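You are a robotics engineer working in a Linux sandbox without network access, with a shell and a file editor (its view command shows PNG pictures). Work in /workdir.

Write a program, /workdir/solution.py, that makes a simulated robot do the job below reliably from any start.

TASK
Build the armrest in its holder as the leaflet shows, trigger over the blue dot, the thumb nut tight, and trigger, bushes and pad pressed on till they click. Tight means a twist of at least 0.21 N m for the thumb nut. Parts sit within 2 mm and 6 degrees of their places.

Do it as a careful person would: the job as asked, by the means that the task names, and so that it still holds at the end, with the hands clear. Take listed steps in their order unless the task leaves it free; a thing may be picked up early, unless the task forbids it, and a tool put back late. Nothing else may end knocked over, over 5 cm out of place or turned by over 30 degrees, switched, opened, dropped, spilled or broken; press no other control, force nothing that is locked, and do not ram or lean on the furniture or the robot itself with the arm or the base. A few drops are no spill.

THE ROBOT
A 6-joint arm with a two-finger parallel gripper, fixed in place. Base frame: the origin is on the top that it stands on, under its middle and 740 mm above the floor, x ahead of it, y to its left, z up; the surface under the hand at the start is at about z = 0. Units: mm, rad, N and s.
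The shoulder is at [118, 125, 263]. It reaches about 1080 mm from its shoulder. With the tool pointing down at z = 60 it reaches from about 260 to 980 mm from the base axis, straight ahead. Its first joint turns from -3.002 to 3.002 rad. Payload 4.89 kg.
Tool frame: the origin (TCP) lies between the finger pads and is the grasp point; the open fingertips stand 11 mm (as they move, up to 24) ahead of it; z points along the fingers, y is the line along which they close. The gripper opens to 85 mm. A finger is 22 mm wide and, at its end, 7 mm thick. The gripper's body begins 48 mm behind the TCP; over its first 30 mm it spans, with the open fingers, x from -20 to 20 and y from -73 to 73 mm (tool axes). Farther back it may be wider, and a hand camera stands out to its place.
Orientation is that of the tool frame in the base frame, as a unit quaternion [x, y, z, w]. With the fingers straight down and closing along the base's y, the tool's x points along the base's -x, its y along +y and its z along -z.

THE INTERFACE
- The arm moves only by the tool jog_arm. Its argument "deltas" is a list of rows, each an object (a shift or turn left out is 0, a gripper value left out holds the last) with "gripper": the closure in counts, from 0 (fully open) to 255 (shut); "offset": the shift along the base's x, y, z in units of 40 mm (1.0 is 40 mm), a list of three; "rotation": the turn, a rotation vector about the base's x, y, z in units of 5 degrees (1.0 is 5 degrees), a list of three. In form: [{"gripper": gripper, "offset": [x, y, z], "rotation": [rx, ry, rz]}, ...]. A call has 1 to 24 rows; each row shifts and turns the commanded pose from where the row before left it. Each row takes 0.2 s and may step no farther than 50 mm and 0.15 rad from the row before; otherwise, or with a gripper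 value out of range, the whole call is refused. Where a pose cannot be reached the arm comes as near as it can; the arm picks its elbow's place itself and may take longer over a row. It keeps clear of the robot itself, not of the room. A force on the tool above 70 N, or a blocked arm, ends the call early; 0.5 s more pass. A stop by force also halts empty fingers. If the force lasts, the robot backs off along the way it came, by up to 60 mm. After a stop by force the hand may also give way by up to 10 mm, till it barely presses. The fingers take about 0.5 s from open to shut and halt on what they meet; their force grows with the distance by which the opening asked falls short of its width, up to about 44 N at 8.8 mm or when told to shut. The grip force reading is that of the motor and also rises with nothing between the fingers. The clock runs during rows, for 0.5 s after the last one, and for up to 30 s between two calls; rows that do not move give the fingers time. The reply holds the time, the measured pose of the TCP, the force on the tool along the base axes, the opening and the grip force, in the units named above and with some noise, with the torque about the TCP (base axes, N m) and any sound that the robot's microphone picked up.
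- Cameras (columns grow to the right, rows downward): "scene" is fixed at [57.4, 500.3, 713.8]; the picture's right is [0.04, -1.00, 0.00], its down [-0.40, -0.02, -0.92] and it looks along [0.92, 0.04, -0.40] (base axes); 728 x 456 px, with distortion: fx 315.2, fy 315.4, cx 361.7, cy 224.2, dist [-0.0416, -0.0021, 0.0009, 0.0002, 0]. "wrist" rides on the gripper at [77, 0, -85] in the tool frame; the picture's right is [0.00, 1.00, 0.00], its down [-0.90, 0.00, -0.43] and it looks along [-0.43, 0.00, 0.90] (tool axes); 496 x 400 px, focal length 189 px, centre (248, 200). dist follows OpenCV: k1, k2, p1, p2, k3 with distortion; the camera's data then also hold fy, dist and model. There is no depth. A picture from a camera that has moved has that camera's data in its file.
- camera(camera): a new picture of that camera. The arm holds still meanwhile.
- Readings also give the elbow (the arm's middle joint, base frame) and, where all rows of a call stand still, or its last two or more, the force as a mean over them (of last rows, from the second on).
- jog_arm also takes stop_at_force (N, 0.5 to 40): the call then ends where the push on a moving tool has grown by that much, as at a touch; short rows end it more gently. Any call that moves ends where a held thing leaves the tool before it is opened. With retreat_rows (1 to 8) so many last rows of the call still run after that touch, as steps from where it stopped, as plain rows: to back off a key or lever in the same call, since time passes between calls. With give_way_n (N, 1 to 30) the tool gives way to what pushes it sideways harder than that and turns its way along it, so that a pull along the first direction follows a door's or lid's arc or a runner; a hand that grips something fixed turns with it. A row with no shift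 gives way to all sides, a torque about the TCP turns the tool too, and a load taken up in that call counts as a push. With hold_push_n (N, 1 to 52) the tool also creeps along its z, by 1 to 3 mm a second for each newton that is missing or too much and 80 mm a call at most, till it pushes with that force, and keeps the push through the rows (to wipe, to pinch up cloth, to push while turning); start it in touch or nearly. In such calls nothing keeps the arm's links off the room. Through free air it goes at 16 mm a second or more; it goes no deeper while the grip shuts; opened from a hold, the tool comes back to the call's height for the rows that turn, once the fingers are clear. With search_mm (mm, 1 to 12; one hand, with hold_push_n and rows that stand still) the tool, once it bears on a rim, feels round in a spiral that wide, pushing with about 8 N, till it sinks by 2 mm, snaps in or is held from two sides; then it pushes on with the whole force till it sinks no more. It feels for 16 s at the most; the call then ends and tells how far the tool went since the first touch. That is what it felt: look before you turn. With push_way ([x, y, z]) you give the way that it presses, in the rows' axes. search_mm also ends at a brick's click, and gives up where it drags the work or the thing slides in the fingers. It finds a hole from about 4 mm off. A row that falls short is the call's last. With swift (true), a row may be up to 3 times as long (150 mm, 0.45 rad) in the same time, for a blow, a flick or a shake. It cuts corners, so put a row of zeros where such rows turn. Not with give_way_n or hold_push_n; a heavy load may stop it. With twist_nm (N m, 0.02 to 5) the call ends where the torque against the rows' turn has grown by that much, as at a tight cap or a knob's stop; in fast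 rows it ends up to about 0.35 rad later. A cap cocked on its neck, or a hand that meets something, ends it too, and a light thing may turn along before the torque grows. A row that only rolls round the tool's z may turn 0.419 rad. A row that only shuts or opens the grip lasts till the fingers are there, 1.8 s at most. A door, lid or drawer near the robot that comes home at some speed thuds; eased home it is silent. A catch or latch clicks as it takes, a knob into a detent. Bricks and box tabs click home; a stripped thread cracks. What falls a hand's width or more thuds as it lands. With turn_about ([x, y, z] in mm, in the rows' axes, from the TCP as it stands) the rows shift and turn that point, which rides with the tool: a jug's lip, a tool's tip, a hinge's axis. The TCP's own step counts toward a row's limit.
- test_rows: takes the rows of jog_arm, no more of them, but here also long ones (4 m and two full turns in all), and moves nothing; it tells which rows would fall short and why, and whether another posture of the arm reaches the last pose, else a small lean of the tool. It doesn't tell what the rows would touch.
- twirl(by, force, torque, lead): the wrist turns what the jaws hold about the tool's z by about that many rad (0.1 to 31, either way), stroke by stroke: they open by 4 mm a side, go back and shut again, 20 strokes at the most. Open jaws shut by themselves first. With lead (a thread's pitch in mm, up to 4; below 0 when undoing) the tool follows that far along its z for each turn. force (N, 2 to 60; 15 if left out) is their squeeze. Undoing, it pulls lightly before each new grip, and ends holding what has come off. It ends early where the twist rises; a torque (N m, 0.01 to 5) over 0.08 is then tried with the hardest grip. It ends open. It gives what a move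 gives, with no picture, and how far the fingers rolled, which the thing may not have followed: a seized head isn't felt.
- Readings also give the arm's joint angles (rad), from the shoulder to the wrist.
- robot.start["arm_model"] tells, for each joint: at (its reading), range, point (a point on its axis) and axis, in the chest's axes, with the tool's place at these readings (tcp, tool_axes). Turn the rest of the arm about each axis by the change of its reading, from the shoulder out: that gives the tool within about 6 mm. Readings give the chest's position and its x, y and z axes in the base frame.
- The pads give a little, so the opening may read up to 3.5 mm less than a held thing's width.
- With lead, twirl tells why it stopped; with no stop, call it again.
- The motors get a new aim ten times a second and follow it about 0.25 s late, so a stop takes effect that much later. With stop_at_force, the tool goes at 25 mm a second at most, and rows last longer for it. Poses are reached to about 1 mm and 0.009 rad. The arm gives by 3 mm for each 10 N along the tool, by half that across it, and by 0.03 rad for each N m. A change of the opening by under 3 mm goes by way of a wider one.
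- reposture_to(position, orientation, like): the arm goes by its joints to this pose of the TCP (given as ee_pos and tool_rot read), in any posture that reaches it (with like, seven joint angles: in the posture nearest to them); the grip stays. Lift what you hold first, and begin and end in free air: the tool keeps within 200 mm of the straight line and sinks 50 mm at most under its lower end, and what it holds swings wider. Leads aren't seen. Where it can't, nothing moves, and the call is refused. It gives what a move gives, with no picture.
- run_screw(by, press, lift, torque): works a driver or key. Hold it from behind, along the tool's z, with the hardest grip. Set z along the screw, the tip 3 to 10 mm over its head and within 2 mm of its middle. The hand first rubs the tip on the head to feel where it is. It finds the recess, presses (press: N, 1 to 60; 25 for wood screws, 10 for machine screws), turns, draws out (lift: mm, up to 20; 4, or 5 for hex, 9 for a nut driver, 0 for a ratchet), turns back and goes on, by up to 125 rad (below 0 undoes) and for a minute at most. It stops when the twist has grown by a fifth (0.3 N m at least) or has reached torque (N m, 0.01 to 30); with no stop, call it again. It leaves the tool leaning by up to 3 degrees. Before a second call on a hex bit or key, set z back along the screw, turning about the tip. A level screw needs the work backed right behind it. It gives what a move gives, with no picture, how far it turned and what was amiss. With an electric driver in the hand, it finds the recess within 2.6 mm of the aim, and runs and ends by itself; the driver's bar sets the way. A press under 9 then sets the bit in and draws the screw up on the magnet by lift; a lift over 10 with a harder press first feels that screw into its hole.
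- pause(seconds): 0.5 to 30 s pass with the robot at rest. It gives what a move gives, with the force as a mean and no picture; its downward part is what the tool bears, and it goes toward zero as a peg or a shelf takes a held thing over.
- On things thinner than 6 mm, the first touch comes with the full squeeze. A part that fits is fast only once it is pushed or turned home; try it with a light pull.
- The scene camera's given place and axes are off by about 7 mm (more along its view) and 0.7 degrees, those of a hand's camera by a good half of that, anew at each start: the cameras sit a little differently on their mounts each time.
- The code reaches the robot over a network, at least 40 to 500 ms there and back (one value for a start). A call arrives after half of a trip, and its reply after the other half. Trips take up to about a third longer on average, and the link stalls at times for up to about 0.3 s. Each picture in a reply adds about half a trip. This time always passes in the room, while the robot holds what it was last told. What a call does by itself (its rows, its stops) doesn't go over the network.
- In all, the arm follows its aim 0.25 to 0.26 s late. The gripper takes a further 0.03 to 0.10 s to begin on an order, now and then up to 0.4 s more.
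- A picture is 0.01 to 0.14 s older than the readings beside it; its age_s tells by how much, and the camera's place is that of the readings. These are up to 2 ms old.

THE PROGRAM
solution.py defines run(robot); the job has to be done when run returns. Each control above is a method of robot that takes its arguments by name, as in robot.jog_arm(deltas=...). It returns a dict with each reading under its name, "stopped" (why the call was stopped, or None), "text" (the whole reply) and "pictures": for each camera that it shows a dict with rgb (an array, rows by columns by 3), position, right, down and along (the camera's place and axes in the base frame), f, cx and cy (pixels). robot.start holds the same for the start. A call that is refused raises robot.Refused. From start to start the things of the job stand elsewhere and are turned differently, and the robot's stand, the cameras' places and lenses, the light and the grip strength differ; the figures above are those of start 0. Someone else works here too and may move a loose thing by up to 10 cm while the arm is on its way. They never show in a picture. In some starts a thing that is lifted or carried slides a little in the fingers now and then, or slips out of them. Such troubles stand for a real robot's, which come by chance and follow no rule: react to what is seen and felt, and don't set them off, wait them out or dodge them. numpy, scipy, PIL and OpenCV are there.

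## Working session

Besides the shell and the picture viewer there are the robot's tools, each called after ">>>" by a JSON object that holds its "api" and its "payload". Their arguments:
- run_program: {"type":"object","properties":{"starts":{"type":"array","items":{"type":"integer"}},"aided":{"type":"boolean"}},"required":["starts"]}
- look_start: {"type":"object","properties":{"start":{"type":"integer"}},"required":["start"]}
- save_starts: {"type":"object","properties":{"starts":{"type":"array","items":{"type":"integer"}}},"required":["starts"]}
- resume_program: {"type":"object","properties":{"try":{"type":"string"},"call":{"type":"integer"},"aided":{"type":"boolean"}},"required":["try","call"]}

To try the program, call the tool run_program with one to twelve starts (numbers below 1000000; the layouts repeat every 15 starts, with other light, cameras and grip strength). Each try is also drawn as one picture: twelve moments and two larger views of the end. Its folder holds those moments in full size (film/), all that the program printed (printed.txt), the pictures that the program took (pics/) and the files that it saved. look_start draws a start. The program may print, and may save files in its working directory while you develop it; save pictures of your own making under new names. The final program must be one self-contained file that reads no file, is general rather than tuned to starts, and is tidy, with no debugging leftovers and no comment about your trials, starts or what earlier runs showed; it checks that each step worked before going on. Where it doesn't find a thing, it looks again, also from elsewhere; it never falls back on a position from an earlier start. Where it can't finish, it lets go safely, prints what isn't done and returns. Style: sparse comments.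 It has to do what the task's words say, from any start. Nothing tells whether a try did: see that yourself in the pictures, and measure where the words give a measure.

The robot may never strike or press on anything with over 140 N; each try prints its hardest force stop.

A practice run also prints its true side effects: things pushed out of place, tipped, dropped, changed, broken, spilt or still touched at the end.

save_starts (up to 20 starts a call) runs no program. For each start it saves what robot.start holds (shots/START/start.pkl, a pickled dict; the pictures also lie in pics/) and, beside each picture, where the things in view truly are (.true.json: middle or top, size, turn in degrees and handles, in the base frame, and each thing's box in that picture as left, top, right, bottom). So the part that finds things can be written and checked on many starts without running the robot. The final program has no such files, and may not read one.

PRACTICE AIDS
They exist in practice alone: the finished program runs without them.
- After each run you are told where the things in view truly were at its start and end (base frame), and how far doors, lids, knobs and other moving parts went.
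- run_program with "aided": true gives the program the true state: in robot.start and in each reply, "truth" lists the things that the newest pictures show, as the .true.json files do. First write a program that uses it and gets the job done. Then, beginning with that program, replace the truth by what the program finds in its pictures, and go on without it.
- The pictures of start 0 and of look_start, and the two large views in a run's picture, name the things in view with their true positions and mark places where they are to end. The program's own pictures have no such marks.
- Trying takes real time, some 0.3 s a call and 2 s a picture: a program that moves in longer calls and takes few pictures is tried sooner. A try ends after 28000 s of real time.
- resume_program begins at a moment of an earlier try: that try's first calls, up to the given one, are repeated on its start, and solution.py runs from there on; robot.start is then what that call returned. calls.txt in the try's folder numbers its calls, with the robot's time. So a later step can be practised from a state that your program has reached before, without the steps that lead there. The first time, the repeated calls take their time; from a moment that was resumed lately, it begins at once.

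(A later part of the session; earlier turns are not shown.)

View /workdir/v/a.png

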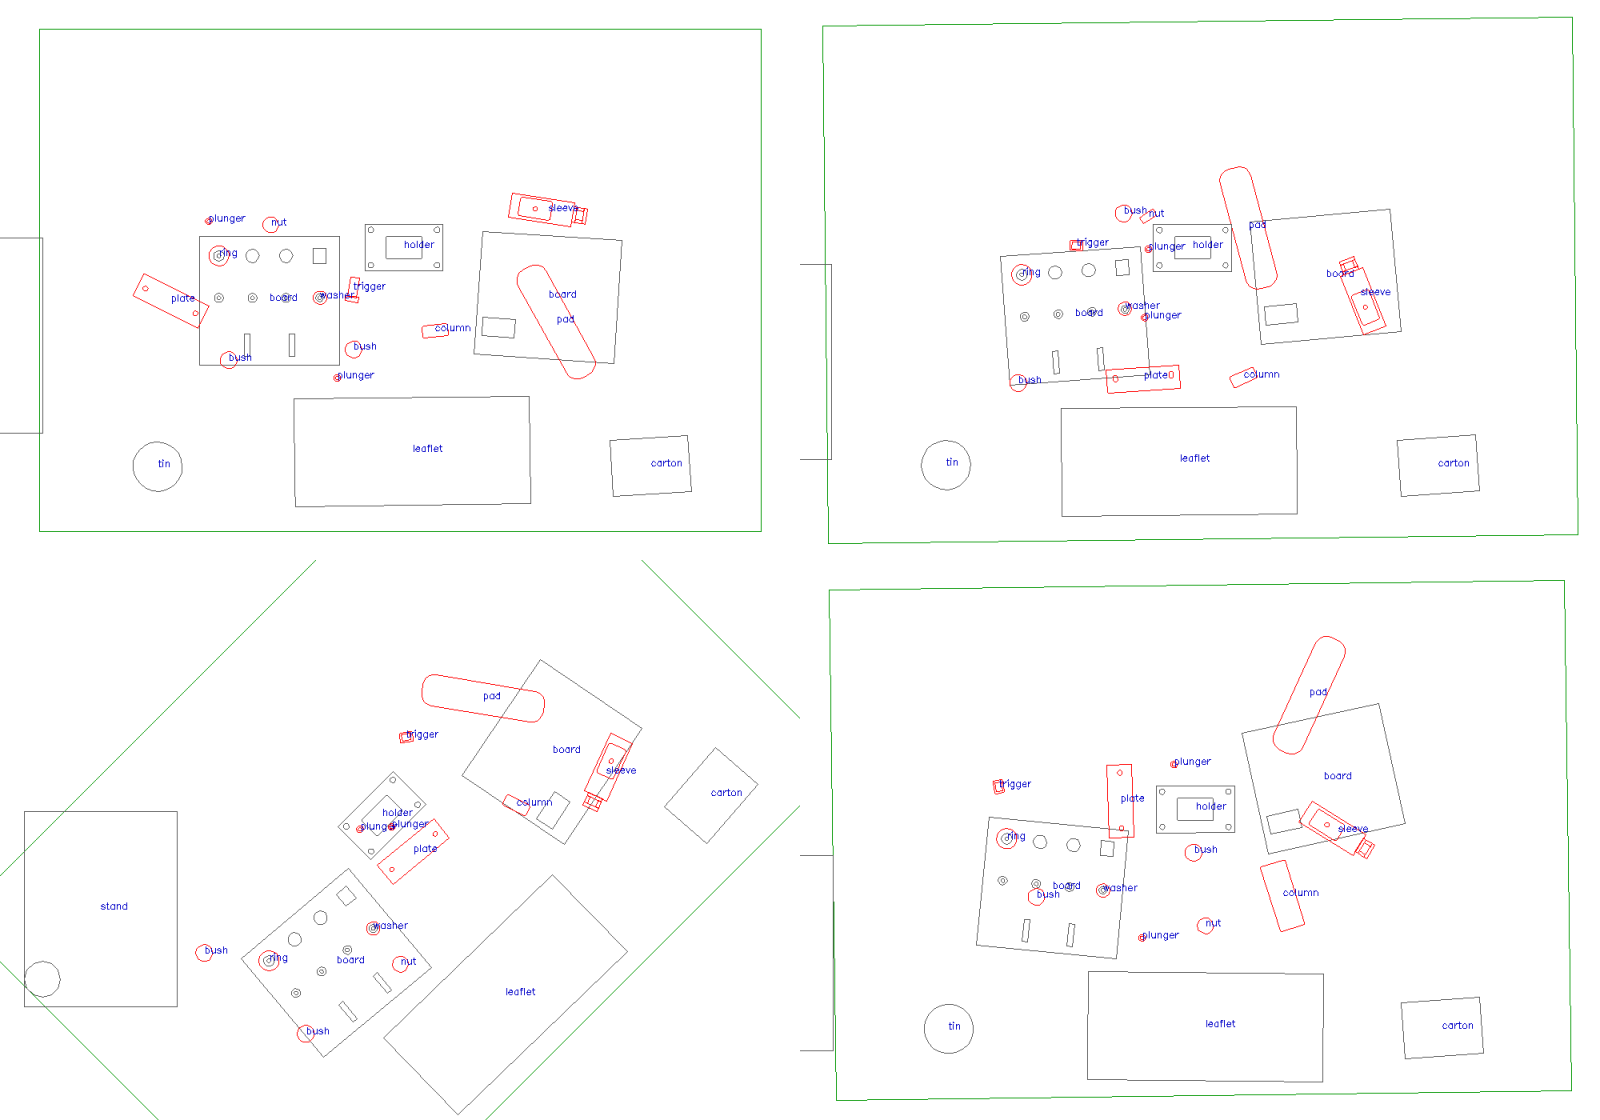

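```bash
cd /workdir && wc -l src/*.py && cat src/a_geometry.py src/b_parts.py
```

```text
   193 src/a_geometry.py
   193 src/b_parts.py
   212 src/c_arm.py
   249 src/d_vision.py
   276 src/e_find.py
   237 src/f_plan.py
   202 src/g_grips.py
   335 src/h_worker.py
   237 src/i_job.py
  2134 total
"""Builds the armrest in its holder, from parts that lie about on the table.

The hand camera finds each part by its colour and fits a model of it to the edges in several
pictures. Grips and paths are planned against those models, and each part is felt into its place.
Units are mm, rad and N. A pose is a 4 x 4 matrix.
"""
import collections
import copy
import functools
import itertools

import cv2
import numpy as np
from scipy import ndimage
from scipy.spatial import ConvexHull
from scipy.spatial.transform import Rotation

cv2.setNumThreads(1)
X, Y, Z = np.eye(3)
DEG = np.pi / 180
HALF_TURN = np.diag([-1.0, -1.0, 1.0, 1.0])


# ---------------------------------------------------------------- geometry

def norm(v):
    return np.linalg.norm(v, axis=-1)


def unit(v):
    v = np.asarray(v, float)
    return v / (norm(v)[..., None] + 1e-12)


def turn(vector):
    return cv2.Rodrigues(np.asarray(vector, float).reshape(3, 1))[0]


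def turn_of(R):
    return Rotation.from_matrix(R).as_rotvec()


def turn_between(a, b):
    axis = np.cross(a, b)
    if norm(axis) < 1e-9:
        axis = 1e-9 * unit(np.cross(a, [0.3, 0.5, 0.8]))
    return turn(unit(axis * 1e9) * np.arctan2(norm(axis), np.dot(a, b)))


def angle_between(a, b):
    return np.arccos(np.clip(np.sum(unit(a) * unit(b), -1), -1, 1))


def pose(p=(0, 0, 0), R=None):
    T = np.eye(4)
    T[:3, 3] = p
    if R is not None:
        T[:3, :3] = R
    return T


def inverse(T):
    return pose(-T[:3, 3] @ T[:3, :3], T[:3, :3].T)


def apply(T, points):
    return np.asarray(points, float) @ T[:3, :3].T + T[:3, 3]


def shifted(T, offset):
    return pose(offset) @ T


def turned(T, vector, centre):
    R = turn(vector)
    return pose(centre + R @ (T[:3, 3] - centre), R @ T[:3, :3])


def circle(radius, x=0.0, y=0.0, count=24):
    a = np.arange(count) * 2 * np.pi / count
    return np.stack([x + radius * np.cos(a), y + radius * np.sin(a)], 1)


def rectangle(length, width, x=0.0, y=0.0, radius=0.0):
    steps = np.linspace(0, np.pi / 2, 4 if radius < 10 else 6) if radius else [0.0]
    return np.array([[x + sx * (length / 2 - radius) + radius * np.cos(a + k * np.pi / 2),
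                      y + sy * (width / 2 - radius) + radius * np.sin(a + k * np.pi / 2)]
                     for k, (sx, sy) in enumerate([(1, 1), (-1, 1), (-1, -1), (1, -1)]) for a in steps])


def at_height(outline, z):
    return np.column_stack([outline, np.full(len(outline), float(z))])


class Solid:
    """A convex body."""

    def __init__(self, corners, colour=None):
        self.corners = np.asarray(corners, float)
        self.colour = colour
        self.hull = ConvexHull(self.corners)
        equations = self.hull.equations
        self.planes = equations[np.unique(np.round(equations, 4) + 0.0, axis=0, return_index=True)[1]]
        self.middle = (self.corners.min(0) + self.corners.max(0)) / 2
        self.radius = norm(self.corners - self.middle).max()

    def edges(self):
        normals, found = self.hull.equations[:, :3], {}
        for i, (triangle, others) in enumerate(zip(self.hull.simplices, self.hull.neighbors)):
            for k, j in enumerate(others):
                if i < j and normals[i] @ normals[j] < 0.99999:
                    found[tuple(sorted(np.delete(triangle, k)))] = normals[i], normals[j]
        return [(self.corners[a], self.corners[b], *found[a, b]) for a, b in sorted(found)]

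    def distance(self, points):
        return (points @ self.planes[:, :3].T + self.planes[:, 3]).max(-1)

    def hides(self, points, eye):
        """Whether the body stands between the eye and each point."""
        start = points @ self.planes[:, :3].T + self.planes[:, 3] + 0.15
        rate = (eye - points) @ self.planes[:, :3].T
        t = -start / np.where(np.abs(rate) < 1e-9, 1e-9, rate)
        enter = np.where(rate <= -1e-9, t, 0).max(1)
        leave = np.where(rate > -1e-9, t, 1).min(1)
        return leave > np.maximum(enter, 0) + 1e-4


def prism(outline, bottom, top, colour=None):
    return Solid(np.vstack([at_height(outline, bottom), at_height(outline, top)]), colour)


def loft(levels, colour=None):
    return Solid(np.vstack([at_height(outline, z) for outline, z in levels]), colour)


def mark(outline, z, up=1):
    """A closed line on a level face, such as the rim of a hole."""
    return at_height(outline, z), Z * up


class Shape:
    """Convex bodies and marks, with points along all edges that may show in a picture."""

    def __init__(self, solids, marks=(), spacing=3.0):
        self.solids = solids
        self.corners = np.vstack([s.corners for s in solids])
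        self.low, self.high = self.corners.min(0), self.corners.max(0)
        self.middle = (self.low + self.high) / 2
        self.radius = norm(self.corners - self.middle).max()
        edges = [edge for s in solids for edge in s.edges()]
        for line, normal in marks:
            ends = zip(line, np.roll(line, -1, 0)) if len(line) > 2 else [line]
            edges += [(a, b, normal, normal) for a, b in ends]
        rows = []
        for a, b, n1, n2 in edges:
            count = max(1, int(round(norm(b - a) / spacing)))
            weight = min(1.0, norm(b - a) / count / spacing)
            rows += [[*(a + (b - a) * (i + 0.5) / count), *unit(b - a), *n1, *n2, weight] for i in range(count)]
        rows = np.array(rows)
        p, n1, n2 = rows[:, :3], rows[:, 6:9], rows[:, 9:12]
        square = np.abs(np.sum(n1 * n2, 1)) < 0.1
        seam = square & ~self.contains(p + 0.1 * (n1 + n2)) & (
            self.contains(p + 0.1 * (n1 - n2)) | self.contains(p + 0.1 * (n2 - n1)))
        self.keep = ~seam
        rows = rows[self.keep]
        self.points, self.tangents, self.n1, self.n2 = (rows[:, i:i + 3] for i in (0, 3, 6, 9))
        self.weights = rows[:, 12]
        cosine = np.sum(self.n1 * self.n2, 1)
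        self.sharp = (cosine < 0.8) | (cosine > 0.99999)

    def distance(self, points):
        return np.min([s.distance(points) for s in self.solids], 0)

    def contains(self, points):
        return self.distance(points) < 0

    def hides(self, points, eye):
        hidden = np.zeros(len(points), bool)
        rays = points - eye
        for s in self.solids:
            t = np.clip(rays @ (s.middle - eye) / np.sum(rays * rays, 1), 0, 1)
            near = ~hidden & (norm(eye + t[:, None] * rays - s.middle) < s.radius)
            if near.any():
                hidden[near] = s.hides(points[near], eye)
        return hidden

    def visible_edges(self, eye):
        """Indices of the edge points that the eye sees, and whether each is on an outline."""
        rays = eye - self.points
        front1, front2 = np.sum(rays * self.n1, 1) > 0, np.sum(rays * self.n2, 1) > 0
        index = np.flatnonzero((front1 != front2) | (self.sharp & front1))
        index = index[~self.hides(self.points[index], eye)]
        return index, (front1 != front2)[index]


# ---------------------------------------------------------------- the things of the job
# A part's frame has its origin under its middle and z up, as it is built in. The holder's x
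# points at the blue dot and the sleeve's x at the trigger's window.

BOARD_TOP = 12.0
PEG_TOP = 24.0
HOLDER_PLATE_TOP = 8.0
SOCKET_TOP = 40.0
HEAD_TOP = 87.0
STUD_TOP = 112.0
WINDOW_X, PLUNGER_X, PIN_X, DOT_X = 80.0, 28.0, 50.0, 47.0


def block(x0, x1, y0, y1, z0, z1, colour=None):
    return prism(rectangle(x1 - x0, y1 - y0, (x0 + x1) / 2, (y0 + y1) / 2), z0, z1, colour)


def peg(radius, x, y, z0, z1, colour=None):
    return prism(circle(radius, x, y, 12), z0, z1, colour)


def disc(radius, height, bore, colour):
    rims = [mark(circle(bore, count=16), height), mark(circle(bore, count=16), 0, -1)]
    return Shape([prism(circle(radius, count=28), 0.2, height - 0.1, colour)], rims, 2.0)


def column_shape():
    body, end = rectangle(45.6, 20.8, radius=3), rectangle(42.6, 17.8, radius=1.5)
    notches = [(np.array([[-6, 10.4 * side, z + rim], [6, 10.4 * side, z + rim]]), Y * side)
               for side in (-1, 1) for z in range(30, 91, 10) for rim in (-1.2, 1.2)]
    return Shape([loft([(end, 0), (body, 1.5), (body, 118.5), (end, 120)], "steel")], notches)


def sleeve_shape():
    bars = [(68, 73.6, -14, 14), (86.4, 92, -14, 14), (73.6, 86.4, -14, -8.35), (73.6, 86.4, 8.35, 14)]
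    solids = [prism(rectangle(57.4, 33.3, radius=4), 0, 72, "black"),
              block(-44.8, 68, -21.8, 21.8, 72, HEAD_TOP, "black"),
              peg(4, 0, 0, HEAD_TOP, STUD_TOP - 0.7, "steel")]
    solids += [block(*bar, 72, HEAD_TOP, "black") for bar in bars]
    return Shape(solids, [mark(circle(6.25, x), HEAD_TOP) for x in (-PLUNGER_X, PLUNGER_X)])


def trigger_shape():
    return Shape([prism(rectangle(11.6, 15.5), 0.3, 35, "blue"),
                  prism(rectangle(17.7, 23.5, radius=2.5), 35, 42.7, "blue")], spacing=2.0)


def plunger_shape():
    ball = loft([(circle(3.3, count=10), 12), (circle(2.3, count=10), 14), (circle(0.8, count=10), 15)], "steel")
    return Shape([prism(circle(5.9, count=20), 0.3, 12, "brass"), ball], spacing=1.5)


def plate_shape():
    holes = [mark(circle(r, x, count=14), z, up) for r, x in [(3.95, -PLUNGER_X), (4.55, 0), (3.95, PLUNGER_X)]
             for z, up in [(7, 1), (0.2, -1)]]
    pins = [peg(4, x, 0, 7, 17.6, "steel") for x in (-PIN_X, PIN_X)]
    return Shape([block(-65, 65, -22, 22, 0.2, 7, "steel")] + pins, holes)


def pad_shape():
    levels = [(3, 0), (0, 3.3), (0, 22.3), (0.8, 26), (3.5, 29)]
    return Shape([loft([(rectangle(220 - 2 * i, 56 - 2 * i, radius=21 - i), z) for i, z in levels], "black")],
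                 spacing=5.0)


def holder_shape():
    solids = [block(-69.7, 69.7, -41.9, 41.9, 0.3, HOLDER_PLATE_TOP, "steel"),
              prism(rectangle(64.3, 39.3, radius=1.5), HOLDER_PLATE_TOP, SOCKET_TOP, "steel")]
    solids += [peg(4.9, x, y, HOLDER_PLATE_TOP, 10.3, "steel") for x in (-59, 59) for y in (-31.5, 31.5)]
    marks = [mark(circle(8, DOT_X), HOLDER_PLATE_TOP), mark(rectangle(49.5, 24.5), SOCKET_TOP)]
    return Shape(solids, marks, 4.0)


def parts_board_shape():
    solids = [block(-125, 125, -115, 115, 0.7, 11.5, "wood"), block(-101.5, -78.5, -93.5, -66.5, 11.5, 28, "wood")]
    for x, y, radius, shoulder, top in [(-90, -5, 7, 24, 28), (-30, -5, 8, 18, 23), (30, -5, 8, 18, 27),
                                        (90, -5, 8, 18, 27), (90, -80, 9.5, 24, 29)]:
        solids += [peg(radius, x, y, 11.5, shoulder, "wood"), peg(3.4, x, y, shoulder, top, "wood")]
    for side in (-1, 1):
        solids += [peg(12, 30 * side, -80, 11.5, 15, "wood"),
                   block(40 * side - 5, 40 * side + 5, 60, 100, 11.5, 24, "wood")]
    return Shape(solids, spacing=6.0)


def sleeve_board_shape():
    return Shape([block(-125, 125, -110, 110, 0.7, 11.5, "wood"), block(56, 114, 43.5, 76.5, 11.5, 37, "wood")],
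                 [mark(rectangle(48, 23, 85, 60), 37)], 6.0)


def leaflet_shape():
    return Shape([Solid([[x, y, z] for x in (-210, 210) for y, z in [(-96, 0), (56, 265), (60, 263), (96, 0)]],
                        "paper")], spacing=12.0)


def rest_poses(shape, symmetry, reversible):
    """The ways in which a shape can lie on the table, the upright one first."""
    volumes = [solid.hull.volume for solid in shape.solids]
    centre = np.average([solid.middle for solid in shape.solids], 0, volumes)
    hull, found = Solid(shape.corners), {}
    for plane in sorted(hull.planes, key=lambda plane: (plane[2], -abs(plane[:2]).max())):
        down, height = plane[:3], -(centre @ plane[:3] + plane[3])
        R = turn_between(down, -Z)
        foot = (hull.corners[np.abs(hull.corners @ down + plane[3]) < 0.05] - centre) @ R.T
        if -ConvexHull(foot[:, :2]).equations[:, 2].max() > 0.1 * height:
            x, y, z = np.round(down, 1)
            key = {0: (), 1: (x, y), 2: (abs(x), abs(y))}[symmetry] + (abs(z) if reversible else z,)
            found.setdefault(key, pose(height * Z - R @ centre, R))
    return list(found.values())


class Kind:
    """A sort of thing. Its symmetry is 1, 2 (a half turn about z) or 0 (round)."""

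    def __init__(self, name, shape, symmetry, count=1, reversible=False, tumbles=True):
        self.name, self.shape, self.symmetry = name, shape, symmetry
        self.count, self.reversible = count, reversible
        self.colour = shape.solids[0].colour
        self.rests = rest_poses(shape, symmetry, reversible) if tumbles else [pose(-shape.middle * [1, 1, 0])]
        turns = np.linspace(0, 2 * np.pi, symmetry or 24, endpoint=False)
        flips = [turned(np.eye(4), X * np.pi * k, shape.middle) for k in range(1 + reversible)]
        self.twins = np.array([pose(R=turn(Z * a)) @ flip for flip in flips for a in turns])


COLUMN = Kind("column", column_shape(), 2, reversible=True)
SLEEVE = Kind("sleeve", sleeve_shape(), 1)
TRIGGER = Kind("trigger", trigger_shape(), 2)
PLUNGER = Kind("ball plunger", plunger_shape(), 0, count=2)
RING = Kind("glide ring", disc(17.9, 4, 4.6, "white"), 0, reversible=True)
PLATE = Kind("swivel plate", plate_shape(), 2)
WASHER = Kind("washer", disc(11.8, 2.5, 4.8, "steel"), 0, reversible=True)
NUT = Kind("thumb nut", disc(14, 12, 4.6, "brass"), 0, reversible=True)
BUSH = Kind("pad bush", disc(14.9, 16, 4.4, "orange"), 0, count=2, reversible=True)
PAD = Kind("arm pad", pad_shape(), 2, tumbles=False)
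PARTS = [COLUMN, SLEEVE, TRIGGER, PLUNGER, RING, PLATE, WASHER, NUT, BUSH, PAD]

HOLDER = Kind("holder", holder_shape(), 1, tumbles=False)
PARTS_BOARD = Kind("parts board", parts_board_shape(), 1, tumbles=False)
SLEEVE_BOARD = Kind("sleeve board", sleeve_board_shape(), 1, tumbles=False)
BOARDS = [PARTS_BOARD, SLEEVE_BOARD]
LEAFLET = Kind("leaflet", leaflet_shape(), 1, tumbles=False)
TIN = Kind("grease tin", Shape([prism(circle(44), 0, 72, "tin")], spacing=6.0), 0, tumbles=False)
CARTON = Kind("carton", Shape([block(-70, 70, -50, 50, 0, 70, "wood")], spacing=6.0), 2, tumbles=False)
BYSTANDERS = [LEAFLET, TIN, CARTON]
STAND = Kind("robot stand", Shape([block(-108, 165, -221, 128, 62, 101, "black"), peg(32, -75, -172, 101, 1200)],
                                  spacing=100.0), 1, tumbles=False)


class Thing:
    def __init__(self, kind, T):
        self.kind, self.shape, self.pose = kind, kind.shape, T
        self.built_in, self.moves = False, 0

    @property
    def middle(self):
        return apply(self.pose, self.shape.middle)

    @property
    def up(self):
        return self.pose[:3, 2]

    @property
    def corners(self):
        return apply(self.pose, self.shape.corners)

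    def distance(self, points, within=25.0):
        """Distance of each point from the thing; exact only up to the given range."""
        result = np.full(len(points), float(within))
        local = apply(inverse(self.pose), points)
        near = np.flatnonzero(((local > self.shape.low - within) & (local < self.shape.high + within)).all(1))
        local = local[near]
        for solid in self.shape.solids if len(near) else []:
            close = norm(local - solid.middle) < solid.radius + within
            if close.any():
                result[near[close]] = np.minimum(result[near[close]], solid.distance(local[close]))
        return result

    def span(self, places):
        """The thing's lowest and highest z over each place; the wrong way round where it is not there."""
        low, high = np.full(len(places), np.inf), np.full(len(places), -np.inf)
        for solid in self.shape.solids:
            normals = solid.planes[:, :3] @ self.pose[:3, :3].T
            rise = np.where(np.abs(normals[:, 2]) < 1e-6, 1e-6, normals[:, 2])
            z = (normals @ self.pose[:3, 3] - solid.planes[:, 3] - places[:, :2] @ normals[:, :2].T) / rise
            bottom, top = z[:, rise < 0].max(1), z[:, rise > 0].min(1)
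            hit = top > bottom
            low[hit], high[hit] = np.minimum(low, bottom)[hit], np.maximum(high, top)[hit]
        return low, high

    def hides(self, points, eye):
        back = inverse(self.pose)
        return self.shape.hides(apply(back, points), apply(back, eye))
```

```bash
cd /workdir && cat src/f_plan.py src/g_grips.py
```

```text
# ---------------------------------------------------------------- planning paths and views

def spread(poses, points):
    """The points as they stand at each of the poses."""
    return points @ np.swapaxes(poses[..., :3, :3], -1, -2) + poses[..., None, :3, 3]


def skin(shape, spacing=7.0):
    """Points all over a shape."""
    points = [shape.points[::max(1, len(shape.points) // 120)]]
    for solid in shape.solids:
        low, high = solid.corners.min(0), solid.corners.max(0)
        grid = np.array(list(itertools.product(*[np.linspace(a + 0.01, b - 0.01, 2 + int((b - a) / spacing))
                                                 for a, b in zip(low, high)])))
        points.append(grid[(solid.distance(grid) <= 0) & (solid.distance(grid) > -spacing / 2)])
    return np.vstack(points)


SKINS = {kind: skin(kind.shape) for kind in PARTS}
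SLIDE, HOVER = 12.0, 25.0


def backed(tools, distance):
    return tools @ pose(-Z * distance)


def line_distance(points, a, b):
    t = np.clip(np.sum((points - a) * (b - a), -1) / np.sum((b - a) ** 2, -1), 0, 1)
    return norm(points - a - t[..., None] * (b - a))


def clear_of_itself(tools, q, width):
    """Whether the hand and the forearm keep as far from the robot's own body as it demands."""
    elbow, end, corner, _ = np.moveaxis(arm_chain(q)[1], -2, 0)[:, :, None]
    centres, radii, _ = hand_balls(width)
    some = (radii > 10) | (np.arange(len(radii)) % 7 == 0)
    hand, radii, on_camera = spread(tools, centres[some]), radii[some], centres[some, 0] > 50
    arm, thickness = (balls[..., 3:15, :] if balls.ndim > 1 else balls[3:15] for balls in arm_balls(q))
    foot, (plate, pole) = SHOULDER * [1, 1, 0.4], STAND.shape.solids
    spare = [line_distance(arm, foot, SHOULDER) - thickness - 113,
             line_distance(hand, foot, SHOULDER) - radii - 98,
             line_distance(hand, SHOULDER + corner - end, elbow + corner - end) - radii - np.where(on_camera, 88, 98),
             (line_distance(hand, elbow, end) - radii - 92)[:, on_camera],
             plate.distance(hand) - radii - 12, plate.distance(arm) - thickness - 27,
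             pole.distance(arm) - thickness - 20]
    return np.hstack(spare).min(1) > 0


class Room:
    """Everything that the robot knows to be around it."""

    def __init__(self):
        self.stand = Thing(STAND, np.eye(4))
        self.things = []
        self.walls = np.zeros((0, 4))
        self.table = None
        self.unknown_below = 0.0

    def all(self, kind):
        return [thing for thing in self.things if thing.kind is kind]

    def one(self, kind):
        return next(iter(self.all(kind)), None)

    def loose(self, kinds=PARTS):
        return [thing for thing in self.things if thing.kind in kinds and not thing.built_in]

    def changed(self, without=(), adding=()):
        room = copy.copy(self)
        room.things = [thing for thing in self.things if thing not in without] + list(adding)
        return room

    def gaps(self, points, radii, ignore=(), within=25.0):
        """For balls in the base frame, each one's gap to the table, the walls and the things."""
        flat, radii = points.reshape(-1, 3), np.broadcast_to(radii, points.shape[:-1]).ravel()
        reach = within + radii.max()
        distance = np.minimum(flat[:, 2] - self.unknown_below, reach)
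        for wall in self.walls:
            distance = np.minimum(distance, flat @ wall[:3] + wall[3])
        low, high = flat.min(0) - reach, flat.max(0) + reach
        for thing in self.things + [self.stand]:
            corners = thing.corners
            if thing not in ignore and (corners.max(0) > low).all() and (corners.min(0) < high).all():
                margin = 8.0 if thing.kind in BYSTANDERS else 0.0
                distance = np.minimum(distance, thing.distance(flat, reach + margin) - margin)
        return np.minimum(distance - radii, within).reshape(points.shape[:-1])

    def hand_gap(self, tools, width, ignore=(), within=25.0):
        """The least gap of the hand and arm at each tool pose; far below zero where out of reach."""
        q = joints_for(tools)
        result = np.full(len(tools), -100.0)
        ok = allowed(q)
        ok[ok] = clear_of_itself(tools[ok], q[ok], width)
        if ok.any():
            centres, radii, _ = hand_balls(width)
            big = radii > 10
            result[ok] = np.minimum.reduce([
                self.gaps(spread(tools[ok], centres[~big]), radii[~big], ignore, within).min(1),
                self.gaps(spread(tools[ok], centres[big]), radii[big], ignore, within + 3).min(1) - 3,
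                self.gaps(*arm_balls(q[ok]), ignore, within + 5).min(1) - 5])
        return result

    def gap(self, tools, width, load=None, within=25.0):
        """The same with a held part, given as (thing, its pose in the tool frame), which may slide down."""
        if load is None:
            return self.hand_gap(tools, width, (), within)
        thing, held = load
        points = spread(tools @ held, SKINS[thing.kind])
        part = self.gaps(np.hstack([points, points - SLIDE * Z]), 0.0, [thing], within).min(1)
        return np.minimum(part, self.hand_gap(tools, width, [thing], within))


def joint_line(a, b):
    """Tool poses on the straight line between two sets of joint angles, a row apart."""
    tools = arm_chain(a + np.linspace(0, 1, 12)[:, None] * (b - a))[0]
    swing = max(norm(turn_of(q[:3, :3] @ p[:3, :3].T)) for p, q in zip(tools, tools[1:]))
    count = int(np.ceil(11 * max(norm(np.diff(tools[:, :3, 3], axis=0)).max() / 44, swing / 0.135, 0.01)))
    return arm_chain(a + np.linspace(0, 1, 3 * count + 1)[1:, None] * (b - a))[0]


def raised(tool, height):
    """Joint angles that put the tool at this height, drawn in toward the base as far as needed."""
    inward = -unit((tool[:3, 3] - SHOULDER) * [1, 1, 0])
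    for back in (0, 15, 40, 80, 140, -30, -80):
        q = joints_for(shifted(tool, Z * max(0, height - tool[2, 3]) + inward * back))
        if allowed(q):
            return q
    return None


def routes_between(start, goal):
    """Lists of joint angles to pass through, the simplest first."""
    yield []
    high = max(start[2, 3], goal[2, 3])
    for out, back in [(0, 0), (90, 0), (0, 90), (90, 90)]:
        ends = backed(start, out), backed(goal, back)
        before, after = [joints_for(ends[0])] * bool(out), [joints_for(ends[1])] * bool(back)
        for height in [high, high + 30, high + 70, max(high + 110, 250), 330, 420]:
            first, last = raised(ends[0], height), raised(ends[1], height)
            ways = [[first], [last], [first, last]]
            if first is not None and last is not None:
                ways += [[first, np.r_[first[:5], last[5]], last], [first, np.r_[last[:5], first[5]], last]]
            for way in ways:
                if all(q is not None and allowed(q) for q in before + way + after):
                    yield before + way + after


def plan_path(room, start, goal, width, load=None):
    """Tool poses that lead from start to goal clear of everything, or None."""
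    a, b = joints_for(start), joints_for(goal)
    if not allowed(b) or np.isnan(a).any():
        return None
    ends = np.minimum(room.gap(np.array([start, goal]), width, load), 14) - 1.5
    for margin in (14.0, 6.0, 2.0):
        for route in routes_between(start, goal):
            stops = [a] + route + [b]
            legs = [joint_line(p, q) for p, q in zip(stops, stops[1:]) if p is a or norm(p - q) > 1e-4]
            tools = np.concatenate(legs)
            need = np.minimum(ends[0] + margin / 70 * norm(tools[:, :3, 3] - start[:3, 3]),
                              ends[1] + margin / 70 * norm(tools[:, :3, 3] - goal[:3, 3])).clip(None, margin)
            if all((room.gap(tools[k::3], width, load, 16.0) >= need[k::3]).all() for k in (1, 0, 2)):
                return [tool for leg in legs for tool in [*leg[2::3], leg[-1]]][:-1]
    return None


def camera_at(eye, target, upward, lift=0.0):
    """The tool pose that aims the camera at a point, which then shows above the picture's middle."""
    along = unit(target - eye)
    right = unit(np.cross(along, upward))
    axes = turn(-right * lift) @ np.column_stack([right, np.cross(along, right), along])
    return pose(eye, axes) @ inverse(CAMERA_MOUNT)


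def plan_views(room, tool, target, distance, count, width=WIDE, taken=()):
    """Tool poses for pictures of a point from well-spread directions, in the order to take them."""
    tools, rays, costs = [], [], []
    for height, around, extra in itertools.product((80, 62, 48, 35), range(0, 360, 30), (0, 45, 110, 200)):
        out = turn(Z * around * DEG) @ X
        ray = np.cos(height * DEG) * out + np.sin(height * DEG) * Z
        for roll in (0, 70, -70):
            tools.append(camera_at(target + ray * (distance + extra), target, turn(Z * roll * DEG) @ out, 8 * DEG))
            rays.append(ray)
            costs.append(extra / 60 + abs(height - 62) / 50 + abs(roll) / 300)
    tools, rays, costs = np.array(tools), np.array(rays), np.array(costs)
    ok = np.flatnonzero(allowed(joints_for(tools)))
    ok = ok[room.hand_gap(tools[ok], width, within=14.0) > 12] if len(ok) else ok
    tools, rays, costs = tools[ok], rays[ok], costs[ok]
    sight = target + rays[:, None] * np.arange(20, 150, 8.0)[:, None]
    for thing in room.things if len(ok) else []:
        if thing.distance(target[None])[0] > 6:
            costs += 2.0 * (thing.distance(sight.reshape(-1, 3), 10.0).reshape(len(rays), -1).min(1) < 6)
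    chosen, taken, q, joints = [], list(taken), joints_for(tool), joints_for(tools)
    for _ in range(count if len(ok) else 0):
        apart = np.min([angle_between(rays, ray) for ray in taken] + [np.full(len(rays), 50 * DEG)], 0)
        best = np.argmin(costs + 0.25 * np.abs(joints - q).max(1) - apart / (12 * DEG))
        chosen.append(tools[best])
        taken.append(rays[best])
        q = joints[best]
    return chosen


def plan_survey(room, tool, points, height, farthest, count, width, inset=-50.0):
    """Tool poses for up to so many pictures that between them show each point from several sides."""
    lattice = room.table.grid(110.0)
    tools = []
    for place, pitch, roll in itertools.product(lattice, (-20, 10, 40), range(-150, 151, 60)):
        heading = turn(Z * np.arctan2(place[1], place[0] - SHOULDER[0]))
        R = heading @ turn(-Y * pitch * DEG) @ turn(Z * roll * DEG) @ DOWN
        tools.append(pose(place + Z * height - R @ CAMERA_MOUNT[:3, 3], R))
    tools = np.array(tools)
    tools = tools[allowed(joints_for(tools))]
    tools = tools[(room.table.inset(backed(tools, HAND_LENGTH)[:, :3, 3]) > inset)
                  & (room.table.inset(tools[:, :3, 3]) > inset)]
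    tools = tools[room.hand_gap(tools, width, within=16.0) > 15]
    cameras, joints = tools @ CAMERA_MOUNT, joints_for(tools)
    rays = points - cameras[:, None, :3, 3]
    x, y, z = np.moveaxis(rays @ cameras[:, :3, :3], -1, 0)
    worth = (np.abs(x) < 1.2 * z) * (y > -0.95 * z) * (y < 0.3 * z) * np.clip(3 - 3 * norm(rays) / farthest, 0, 1)
    rays, need, chosen, q = unit(rays), np.ones(len(points)), [], joints_for(tool)
    for _ in range(count if len(tools) else 0):
        gain = worth @ need
        best = np.argmax(gain / (1 + 0.1 * np.abs(joints - q).max(1)))
        if gain[best] < 0.012 * len(points):
            break
        chosen.append(best)
        need, q = need * (1 - 0.7 * worth[best]), joints[best]
        alike = np.clip(1 - np.arccos(np.clip(np.sum(rays * rays[best], -1), -1, 1)) / (30 * DEG), 0, 1)
        worth = worth * (1 - alike * worth[best])
    ordered, q = [], joints_for(tool)
    while chosen:
        nearest = min(chosen, key=lambda k: np.abs((joints[k] - q) * [3, 3, 3, 1, 1, 1]).max())
        chosen.remove(nearest)
        ordered.append(tools[nearest])
        q = joints[nearest]
    return ordered


# ---------------------------------------------------------------- planning grips

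class Grip:
    """A way to hold a part. The fingers lean from straight down about their closing line, reach past the
    point by depth and may stand aside of it. An exact grip is good enough to build the part in."""

    def __init__(self, kind, point, closing, width, lean, depth, aside, cost, exact):
        approach = turn(closing * lean * DEG) @ -Z
        axes = np.column_stack([np.cross(closing, approach), closing, approach])
        self.pose = pose(point + approach * (depth - fingertip(width)) + aside * axes[:, 0], axes)
        self.kind, self.point, self.width, self.cost, self.exact = kind, np.array(point), width, cost, exact

    def clears(self, width, distances):
        centres, radii, _ = hand_balls(width)
        points = spread(np.array([backed(self.pose, distance) for distance in distances]), centres)
        return (self.kind.shape.distance(points.reshape(-1, 3)).reshape(points.shape[:2]) - radii).min() > 0.3

    def openings(self):
        """The openings with which the hand gets round the part itself, each with a cost."""
        options = [(min(WIDE, self.width + spare), cost) for spare, cost in [(18, 0), (11, 0.5), (6, 2)]]
        fits = self.clears(self.width + 2, [0])
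        return [(width, cost) for width, cost in options if fits and self.clears(width, [0, 10, 22, 35])]

    def squared(self, held):
        """The part's pose in the tool frame once the fingers have centred it."""
        point = apply(held, self.point)
        return shifted(turned(held, turn_of(turn_between(held[:3, :3] @ self.pose[:3, 1], Y)), point), -Y * point[1])


def grips_for(kind):
    """Points, depths and side steps come as {value: cost}."""

    def family(closing, width, points, depths, asides=None, limit=105, exact=-1, cost=0.0):
        options = itertools.product(points.items(), depths.items(), (asides or {0: 0}).items(),
                                    range(-limit, limit + 1, 15), (1, -1) if kind.symmetry == 1 else (1,))
        return [Grip(kind, [x, 0, z], side * closing, width, lean, depth, aside, cost + c1 + c2 + c3,
                     abs(lean) <= exact and abs(x) < 30 and not (aside and kind is NUT))
                for ((x, z), c1), (depth, c2), (aside, c3), lean, side in options]

    def along(xs, z, step):
        return {(x, z): abs(x) / step for x in xs}

    edge = {0: 0, -5.5: 1, 5.5: 1}
    if kind is COLUMN:
        return [grip for closing, width, cost in [(Y, 21, 0), (X, 46, 0.2)] for grip in
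                family(closing, width, {(0, 105): 0}, {15: 0, 6: 1.5}, None, 90, 60, cost)
                + family(closing, width, {(0, 85): 1, (0, 60): 1}, {6: 0, 2: 1}, None, 90, 60, cost)]
    if kind is SLEEVE:
        grips = family(Y, 44, along([-28, 0, 25, 50], 80, 40), {10: 0, 3: 1.5}, None, 180, 45)
        for closing, width in [(Y, 33.5), (X, 57.5)]:
            grips += family(closing, width, {(0, 25): 1, (0, 45): 0}, {8: 0, 0: 1}, None, 180, cost=3)
        for a in range(0, 180, 15):
            grips += family(turn(Z * a * DEG) @ Y, 8, {(0, 102): 0}, {6: 0}, None, 90, cost=4)
        return grips
    if kind is TRIGGER:
        return (family(Y, 24, {(0, 39): 0}, {3.5: 0, 1: 1.5}, edge, 180, 15)
                + family(X, 18, {(0, 39): 0}, {3.5: 0, 1: 1.5}, edge, 180, 15, 0.3)
                + family(Y, 16, {(0, 18): 0}, {3: 0, 0: 1}, edge, 180, cost=2)
                + family(X, 12, {(0, 18): 0}, {3: 0, 0: 1}, edge, 180, cost=2))
    if kind is PLUNGER:
        return family(Y, 12, {(0, 8): 0}, {3.5: 0, 1.5: 1.5}, {0: 0, -4: 0.7, 4: 0.7, -7.5: 1.5, 7.5: 1.5}, 105, 105)
    if kind is RING:
        return family(Y, 36, {(0, 2): 0}, {9: 0, 3.5: 1, 1.2: 2.5, -1: 4}, edge, 45, 30)
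    if kind is WASHER:
        return family(Y, 24, {(0, 1.25): 0}, {7: 0, 3: 1, 0.7: 2.5, -1.5: 4}, edge, 45, 30)
    if kind is NUT:
        return family(Y, 28, {(0, 6): 0}, {3.5: 0, 1: 1, -1.5: 2.5}, edge, 90, 0)
    if kind is BUSH:
        return family(Y, 30, {(0, 8): 0}, {4: 0, 1: 1, -2: 2.5}, edge, 90, 15)
    if kind is PLATE:
        return family(Y, 44, along([0, -15, 15, -35, 35, -55, 55], 3.5, 40), {2.5: 0, -0.5: 1.5, -3.5: 3}, None, 180, 30)
    return family(Y, 56, along([0, -25, 25, -50, 50, -75, 75], 14, 40), {9: 0, 3: 1, -3: 2.5}, None, 90, 15)


GRIPS = {kind: grips_for(kind) for kind in PARTS}
WEIGHTS = {COLUMN: 2.1, SLEEVE: 1.7, PLATE: 3.0, PAD: 1.5}


def discomfort(tools):
    """A cost for tool poses that lean or are near the ends of the arm's range; infinite beyond them."""
    q, lean = joints_for(tools), np.arccos(np.clip(-tools[..., 2, 2], -1, 1)) / (30 * DEG)
    cost = 3 * np.maximum(0, 0.45 - q[..., 2]) + np.maximum(0, np.abs(q[..., 5]) - 2.2) + 0.15 * np.abs(q[..., 5])
    return np.where(allowed(q), cost + lean + 0.3 * lean ** 2, np.inf)


def reach_costs(kind, grips, poses, rise):
    """For each pose of a part and each grip: the discomfort, and a cost for the weight's leverage."""
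    tools = poses[:, None] @ np.array([grip.pose for grip in grips])
    cost = np.maximum.reduce([discomfort(t) for t in (tools, shifted(tools, rise * Z), backed(tools, 35))])
    levers = (kind.shape.middle - np.array([grip.point for grip in grips])) @ np.swapaxes(poses[:, :3, :3], 1, 2)
    return cost + WEIGHTS.get(kind, 0.2) * np.abs(np.sum(np.cross(levers, Z) * tools[..., :3, 1], -1)) / 40


def crowding_costs(room, thing, grip, poses, costs, rise):
    """Adds a cost for what stands round the hand at each pose of the part; gives the opening to use too."""
    tools, total, opening = poses @ grip.pose, np.full(len(poses), np.inf), np.zeros(len(poses))
    live = np.flatnonzero(np.isfinite(costs))
    for lift in (0, rise / 3, rise):
        if len(live):
            live = live[room.hand_gap(shifted(tools[live], lift * Z), grip.width, [thing], 2.0) > 0.3]
    for width, extra in grip.openings if len(live) else []:
        some = live[total[live] > costs[live] + extra + 0.5]
        for back in (0, 10, 22, 35):
            if len(some):
                some = some[room.hand_gap(backed(tools[some], back), width, [thing], 2.0) > 0.3]
        if len(some):
            cost = costs[some] + extra + 0.7 * (5 - room.hand_gap(shifted(tools[some], 5 * Z), width, [thing], 5.0))
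            better = cost < total[some]
            total[some[better]], opening[some[better]] = cost[better], width
    return total, opening


Plan = collections.namedtuple("Plan", "cost grip start opening goal release")


def plan_move(room, thing, grips, goals, extra=0.0, rise=25.0):
    """The best way to take a part and bring it down at one of the goals, each with an extra cost; or None."""
    kind, T, goals = thing.kind, thing.pose, np.array(goals)
    if kind.symmetry == 0:
        T = T @ pose(R=turn(Z * np.arctan2(T[2, 1], T[2, 0])))
    starts = T @ kind.twins
    taking = reach_costs(kind, grips, starts, 25.0) + [grip.cost for grip in grips]
    giving = reach_costs(kind, grips, goals, rise) + np.reshape(extra, (-1, 1))
    bounds, best = taking.min(0) + giving.min(0), None
    for k in np.argsort(bounds):
        if not bounds[k] < (best.cost - 0.5 if best else np.inf):
            break
        take, openings = crowding_costs(room, thing, grips[k], starts, taking[:, k], 25.0)
        if take.min() + giving[:, k].min() < (best.cost if best else np.inf):
            give, releases = crowding_costs(room, thing, grips[k], goals, giving[:, k], rise)
            rolls = [np.nan_to_num(joints_for(poses @ grips[k].pose)[:, 5]) for poses in (starts, goals)]
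            total = take[:, None] + give + 0.1 * np.abs(rolls[0][:, None] - rolls[1])
            i, j = np.unravel_index(total.argmin(), total.shape)
            if total[i, j] < (best.cost if best else np.inf):
                best = Plan(total[i, j], grips[k], starts[i], openings[i], goals[j], releases[j])
    return best


def free_spots(room, thing, count=2):
    """Places on the table that are easy to reach and have room for a part and the hand round it."""
    spots = room.table.grid(30.0)
    clear = np.min([other.distance(spots + Z * z, 250.0) - 50 * (other.kind in (HOLDER, LEAFLET))
                    for other in room.things + [room.stand] if other is not thing for z in (8, 80)], 0)
    radius = thing.shape.radius
    cost = (((norm(spots) - 620) / 120) ** 2 + norm(spots - thing.middle) / 400 + np.maximum(0, radius + 15 - clear)
            + np.maximum(0, 120 + 0.3 * radius - clear) / 8 + np.maximum(0, radius + 70 - room.table.inset(spots)) / 8)
    found = []
    for _ in range(count):
        found.append(spots[cost.argmin()])
        cost[norm(spots - found[-1]) < 150] = np.inf
    return found


def resting_goals(room, thing, rests):
    """Poses in the open, with a cost for a drop and for a heading that is far from the holder's."""
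    goals = np.array([shifted(pose(R=turn(Z * yaw * DEG)) @ rest, spot + Z * lift) for lift in (0.5, 3.0)
                      for spot in free_spots(room, thing) for rest in rests for yaw in range(0, 360, 20)])
    askew = 1 - np.cos(thing.kind.symmetry * angle_between(goals[:, :3, 0], room.one(HOLDER).pose[:3, 0]))
    return goals, np.repeat([0.0, 1.5], len(goals) // 2) + 0.4 * askew


def plan_aside(room, thing):
    """A way to put a part down in the open: upright if that can be done, or else as nearly so as can be."""
    kind = thing.kind
    uprightness = [round(abs(rest[2, 2]) if kind.reversible else rest[2, 2]) for rest in kind.rests]
    for level in sorted(set(uprightness), reverse=True):
        rests = [rest for rest, value in zip(kind.rests, uprightness) if value == level]
        plan = plan_move(room, thing, GRIPS[kind], *resting_goals(room, thing, rests))
        if plan:
            return plan
    return None


def plan_drag(room, thing):
    """Two tool poses between which the shut fingers hook a far part's top edge and draw it nearer; or None."""
    outward, points = (thing.middle - SHOULDER) * [1, 1, 0], apply(thing.pose, thing.shape.points)
    if norm(outward) < 900:
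        return None
    found = []
    for share, veer in itertools.product((-0.75, -0.5, 0, 0.5, 0.75), range(-45, 46, 15)):
        spot = apply(thing.pose, thing.shape.middle + share * thing.shape.high[0] * X)
        out = turn(Z * veer * DEG) @ unit(outward)
        side, near = np.cross(Z, out), points[norm(points - spot) < 70]
        front = points[np.abs((points - spot) @ side) < 12]
        stroke = 0
        while stroke < 120 and room.gaps(near - out * (stroke + 30) + 14 * Z, 0.0, [thing]).min() > 0:
            stroke += 30
        for lean, roll, bite in itertools.product((25, 35, 45, 55), range(0, 360, 90), (9, 5)) if stroke else []:
            R = turn(-side * lean * DEG) @ np.column_stack([-out, side, -Z])
            edge = front[np.argmin(front @ R[:, 0])]
            place = edge - side * ((edge - spot) @ side) - R[:, 0] * (7.5 if roll % 180 else 11)
            tool = pose(place + R[:, 2] * (bite - fingertip(0)), R @ turn(Z * roll * DEG))
            cost = discomfort(tool) + abs(veer) / 40 - stroke / 30 - 2 * abs(share) - bite / 4
            found.append((cost, tool, -out * stroke))
    for cost, tool, stroke in sorted(found, key=lambda entry: entry[0])[:150]:
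        way = np.array([shifted(tool, t * stroke) for t in np.linspace(0, 1, 8)] + [shifted(tool, 20 * Z)])
        if np.isfinite(cost) and room.hand_gap(way, 0.0, [thing]).min() > 2 and room.hand_gap(way[-1:], 0.0)[0] > 2:
            return way[0], way[-2]
    return None
```

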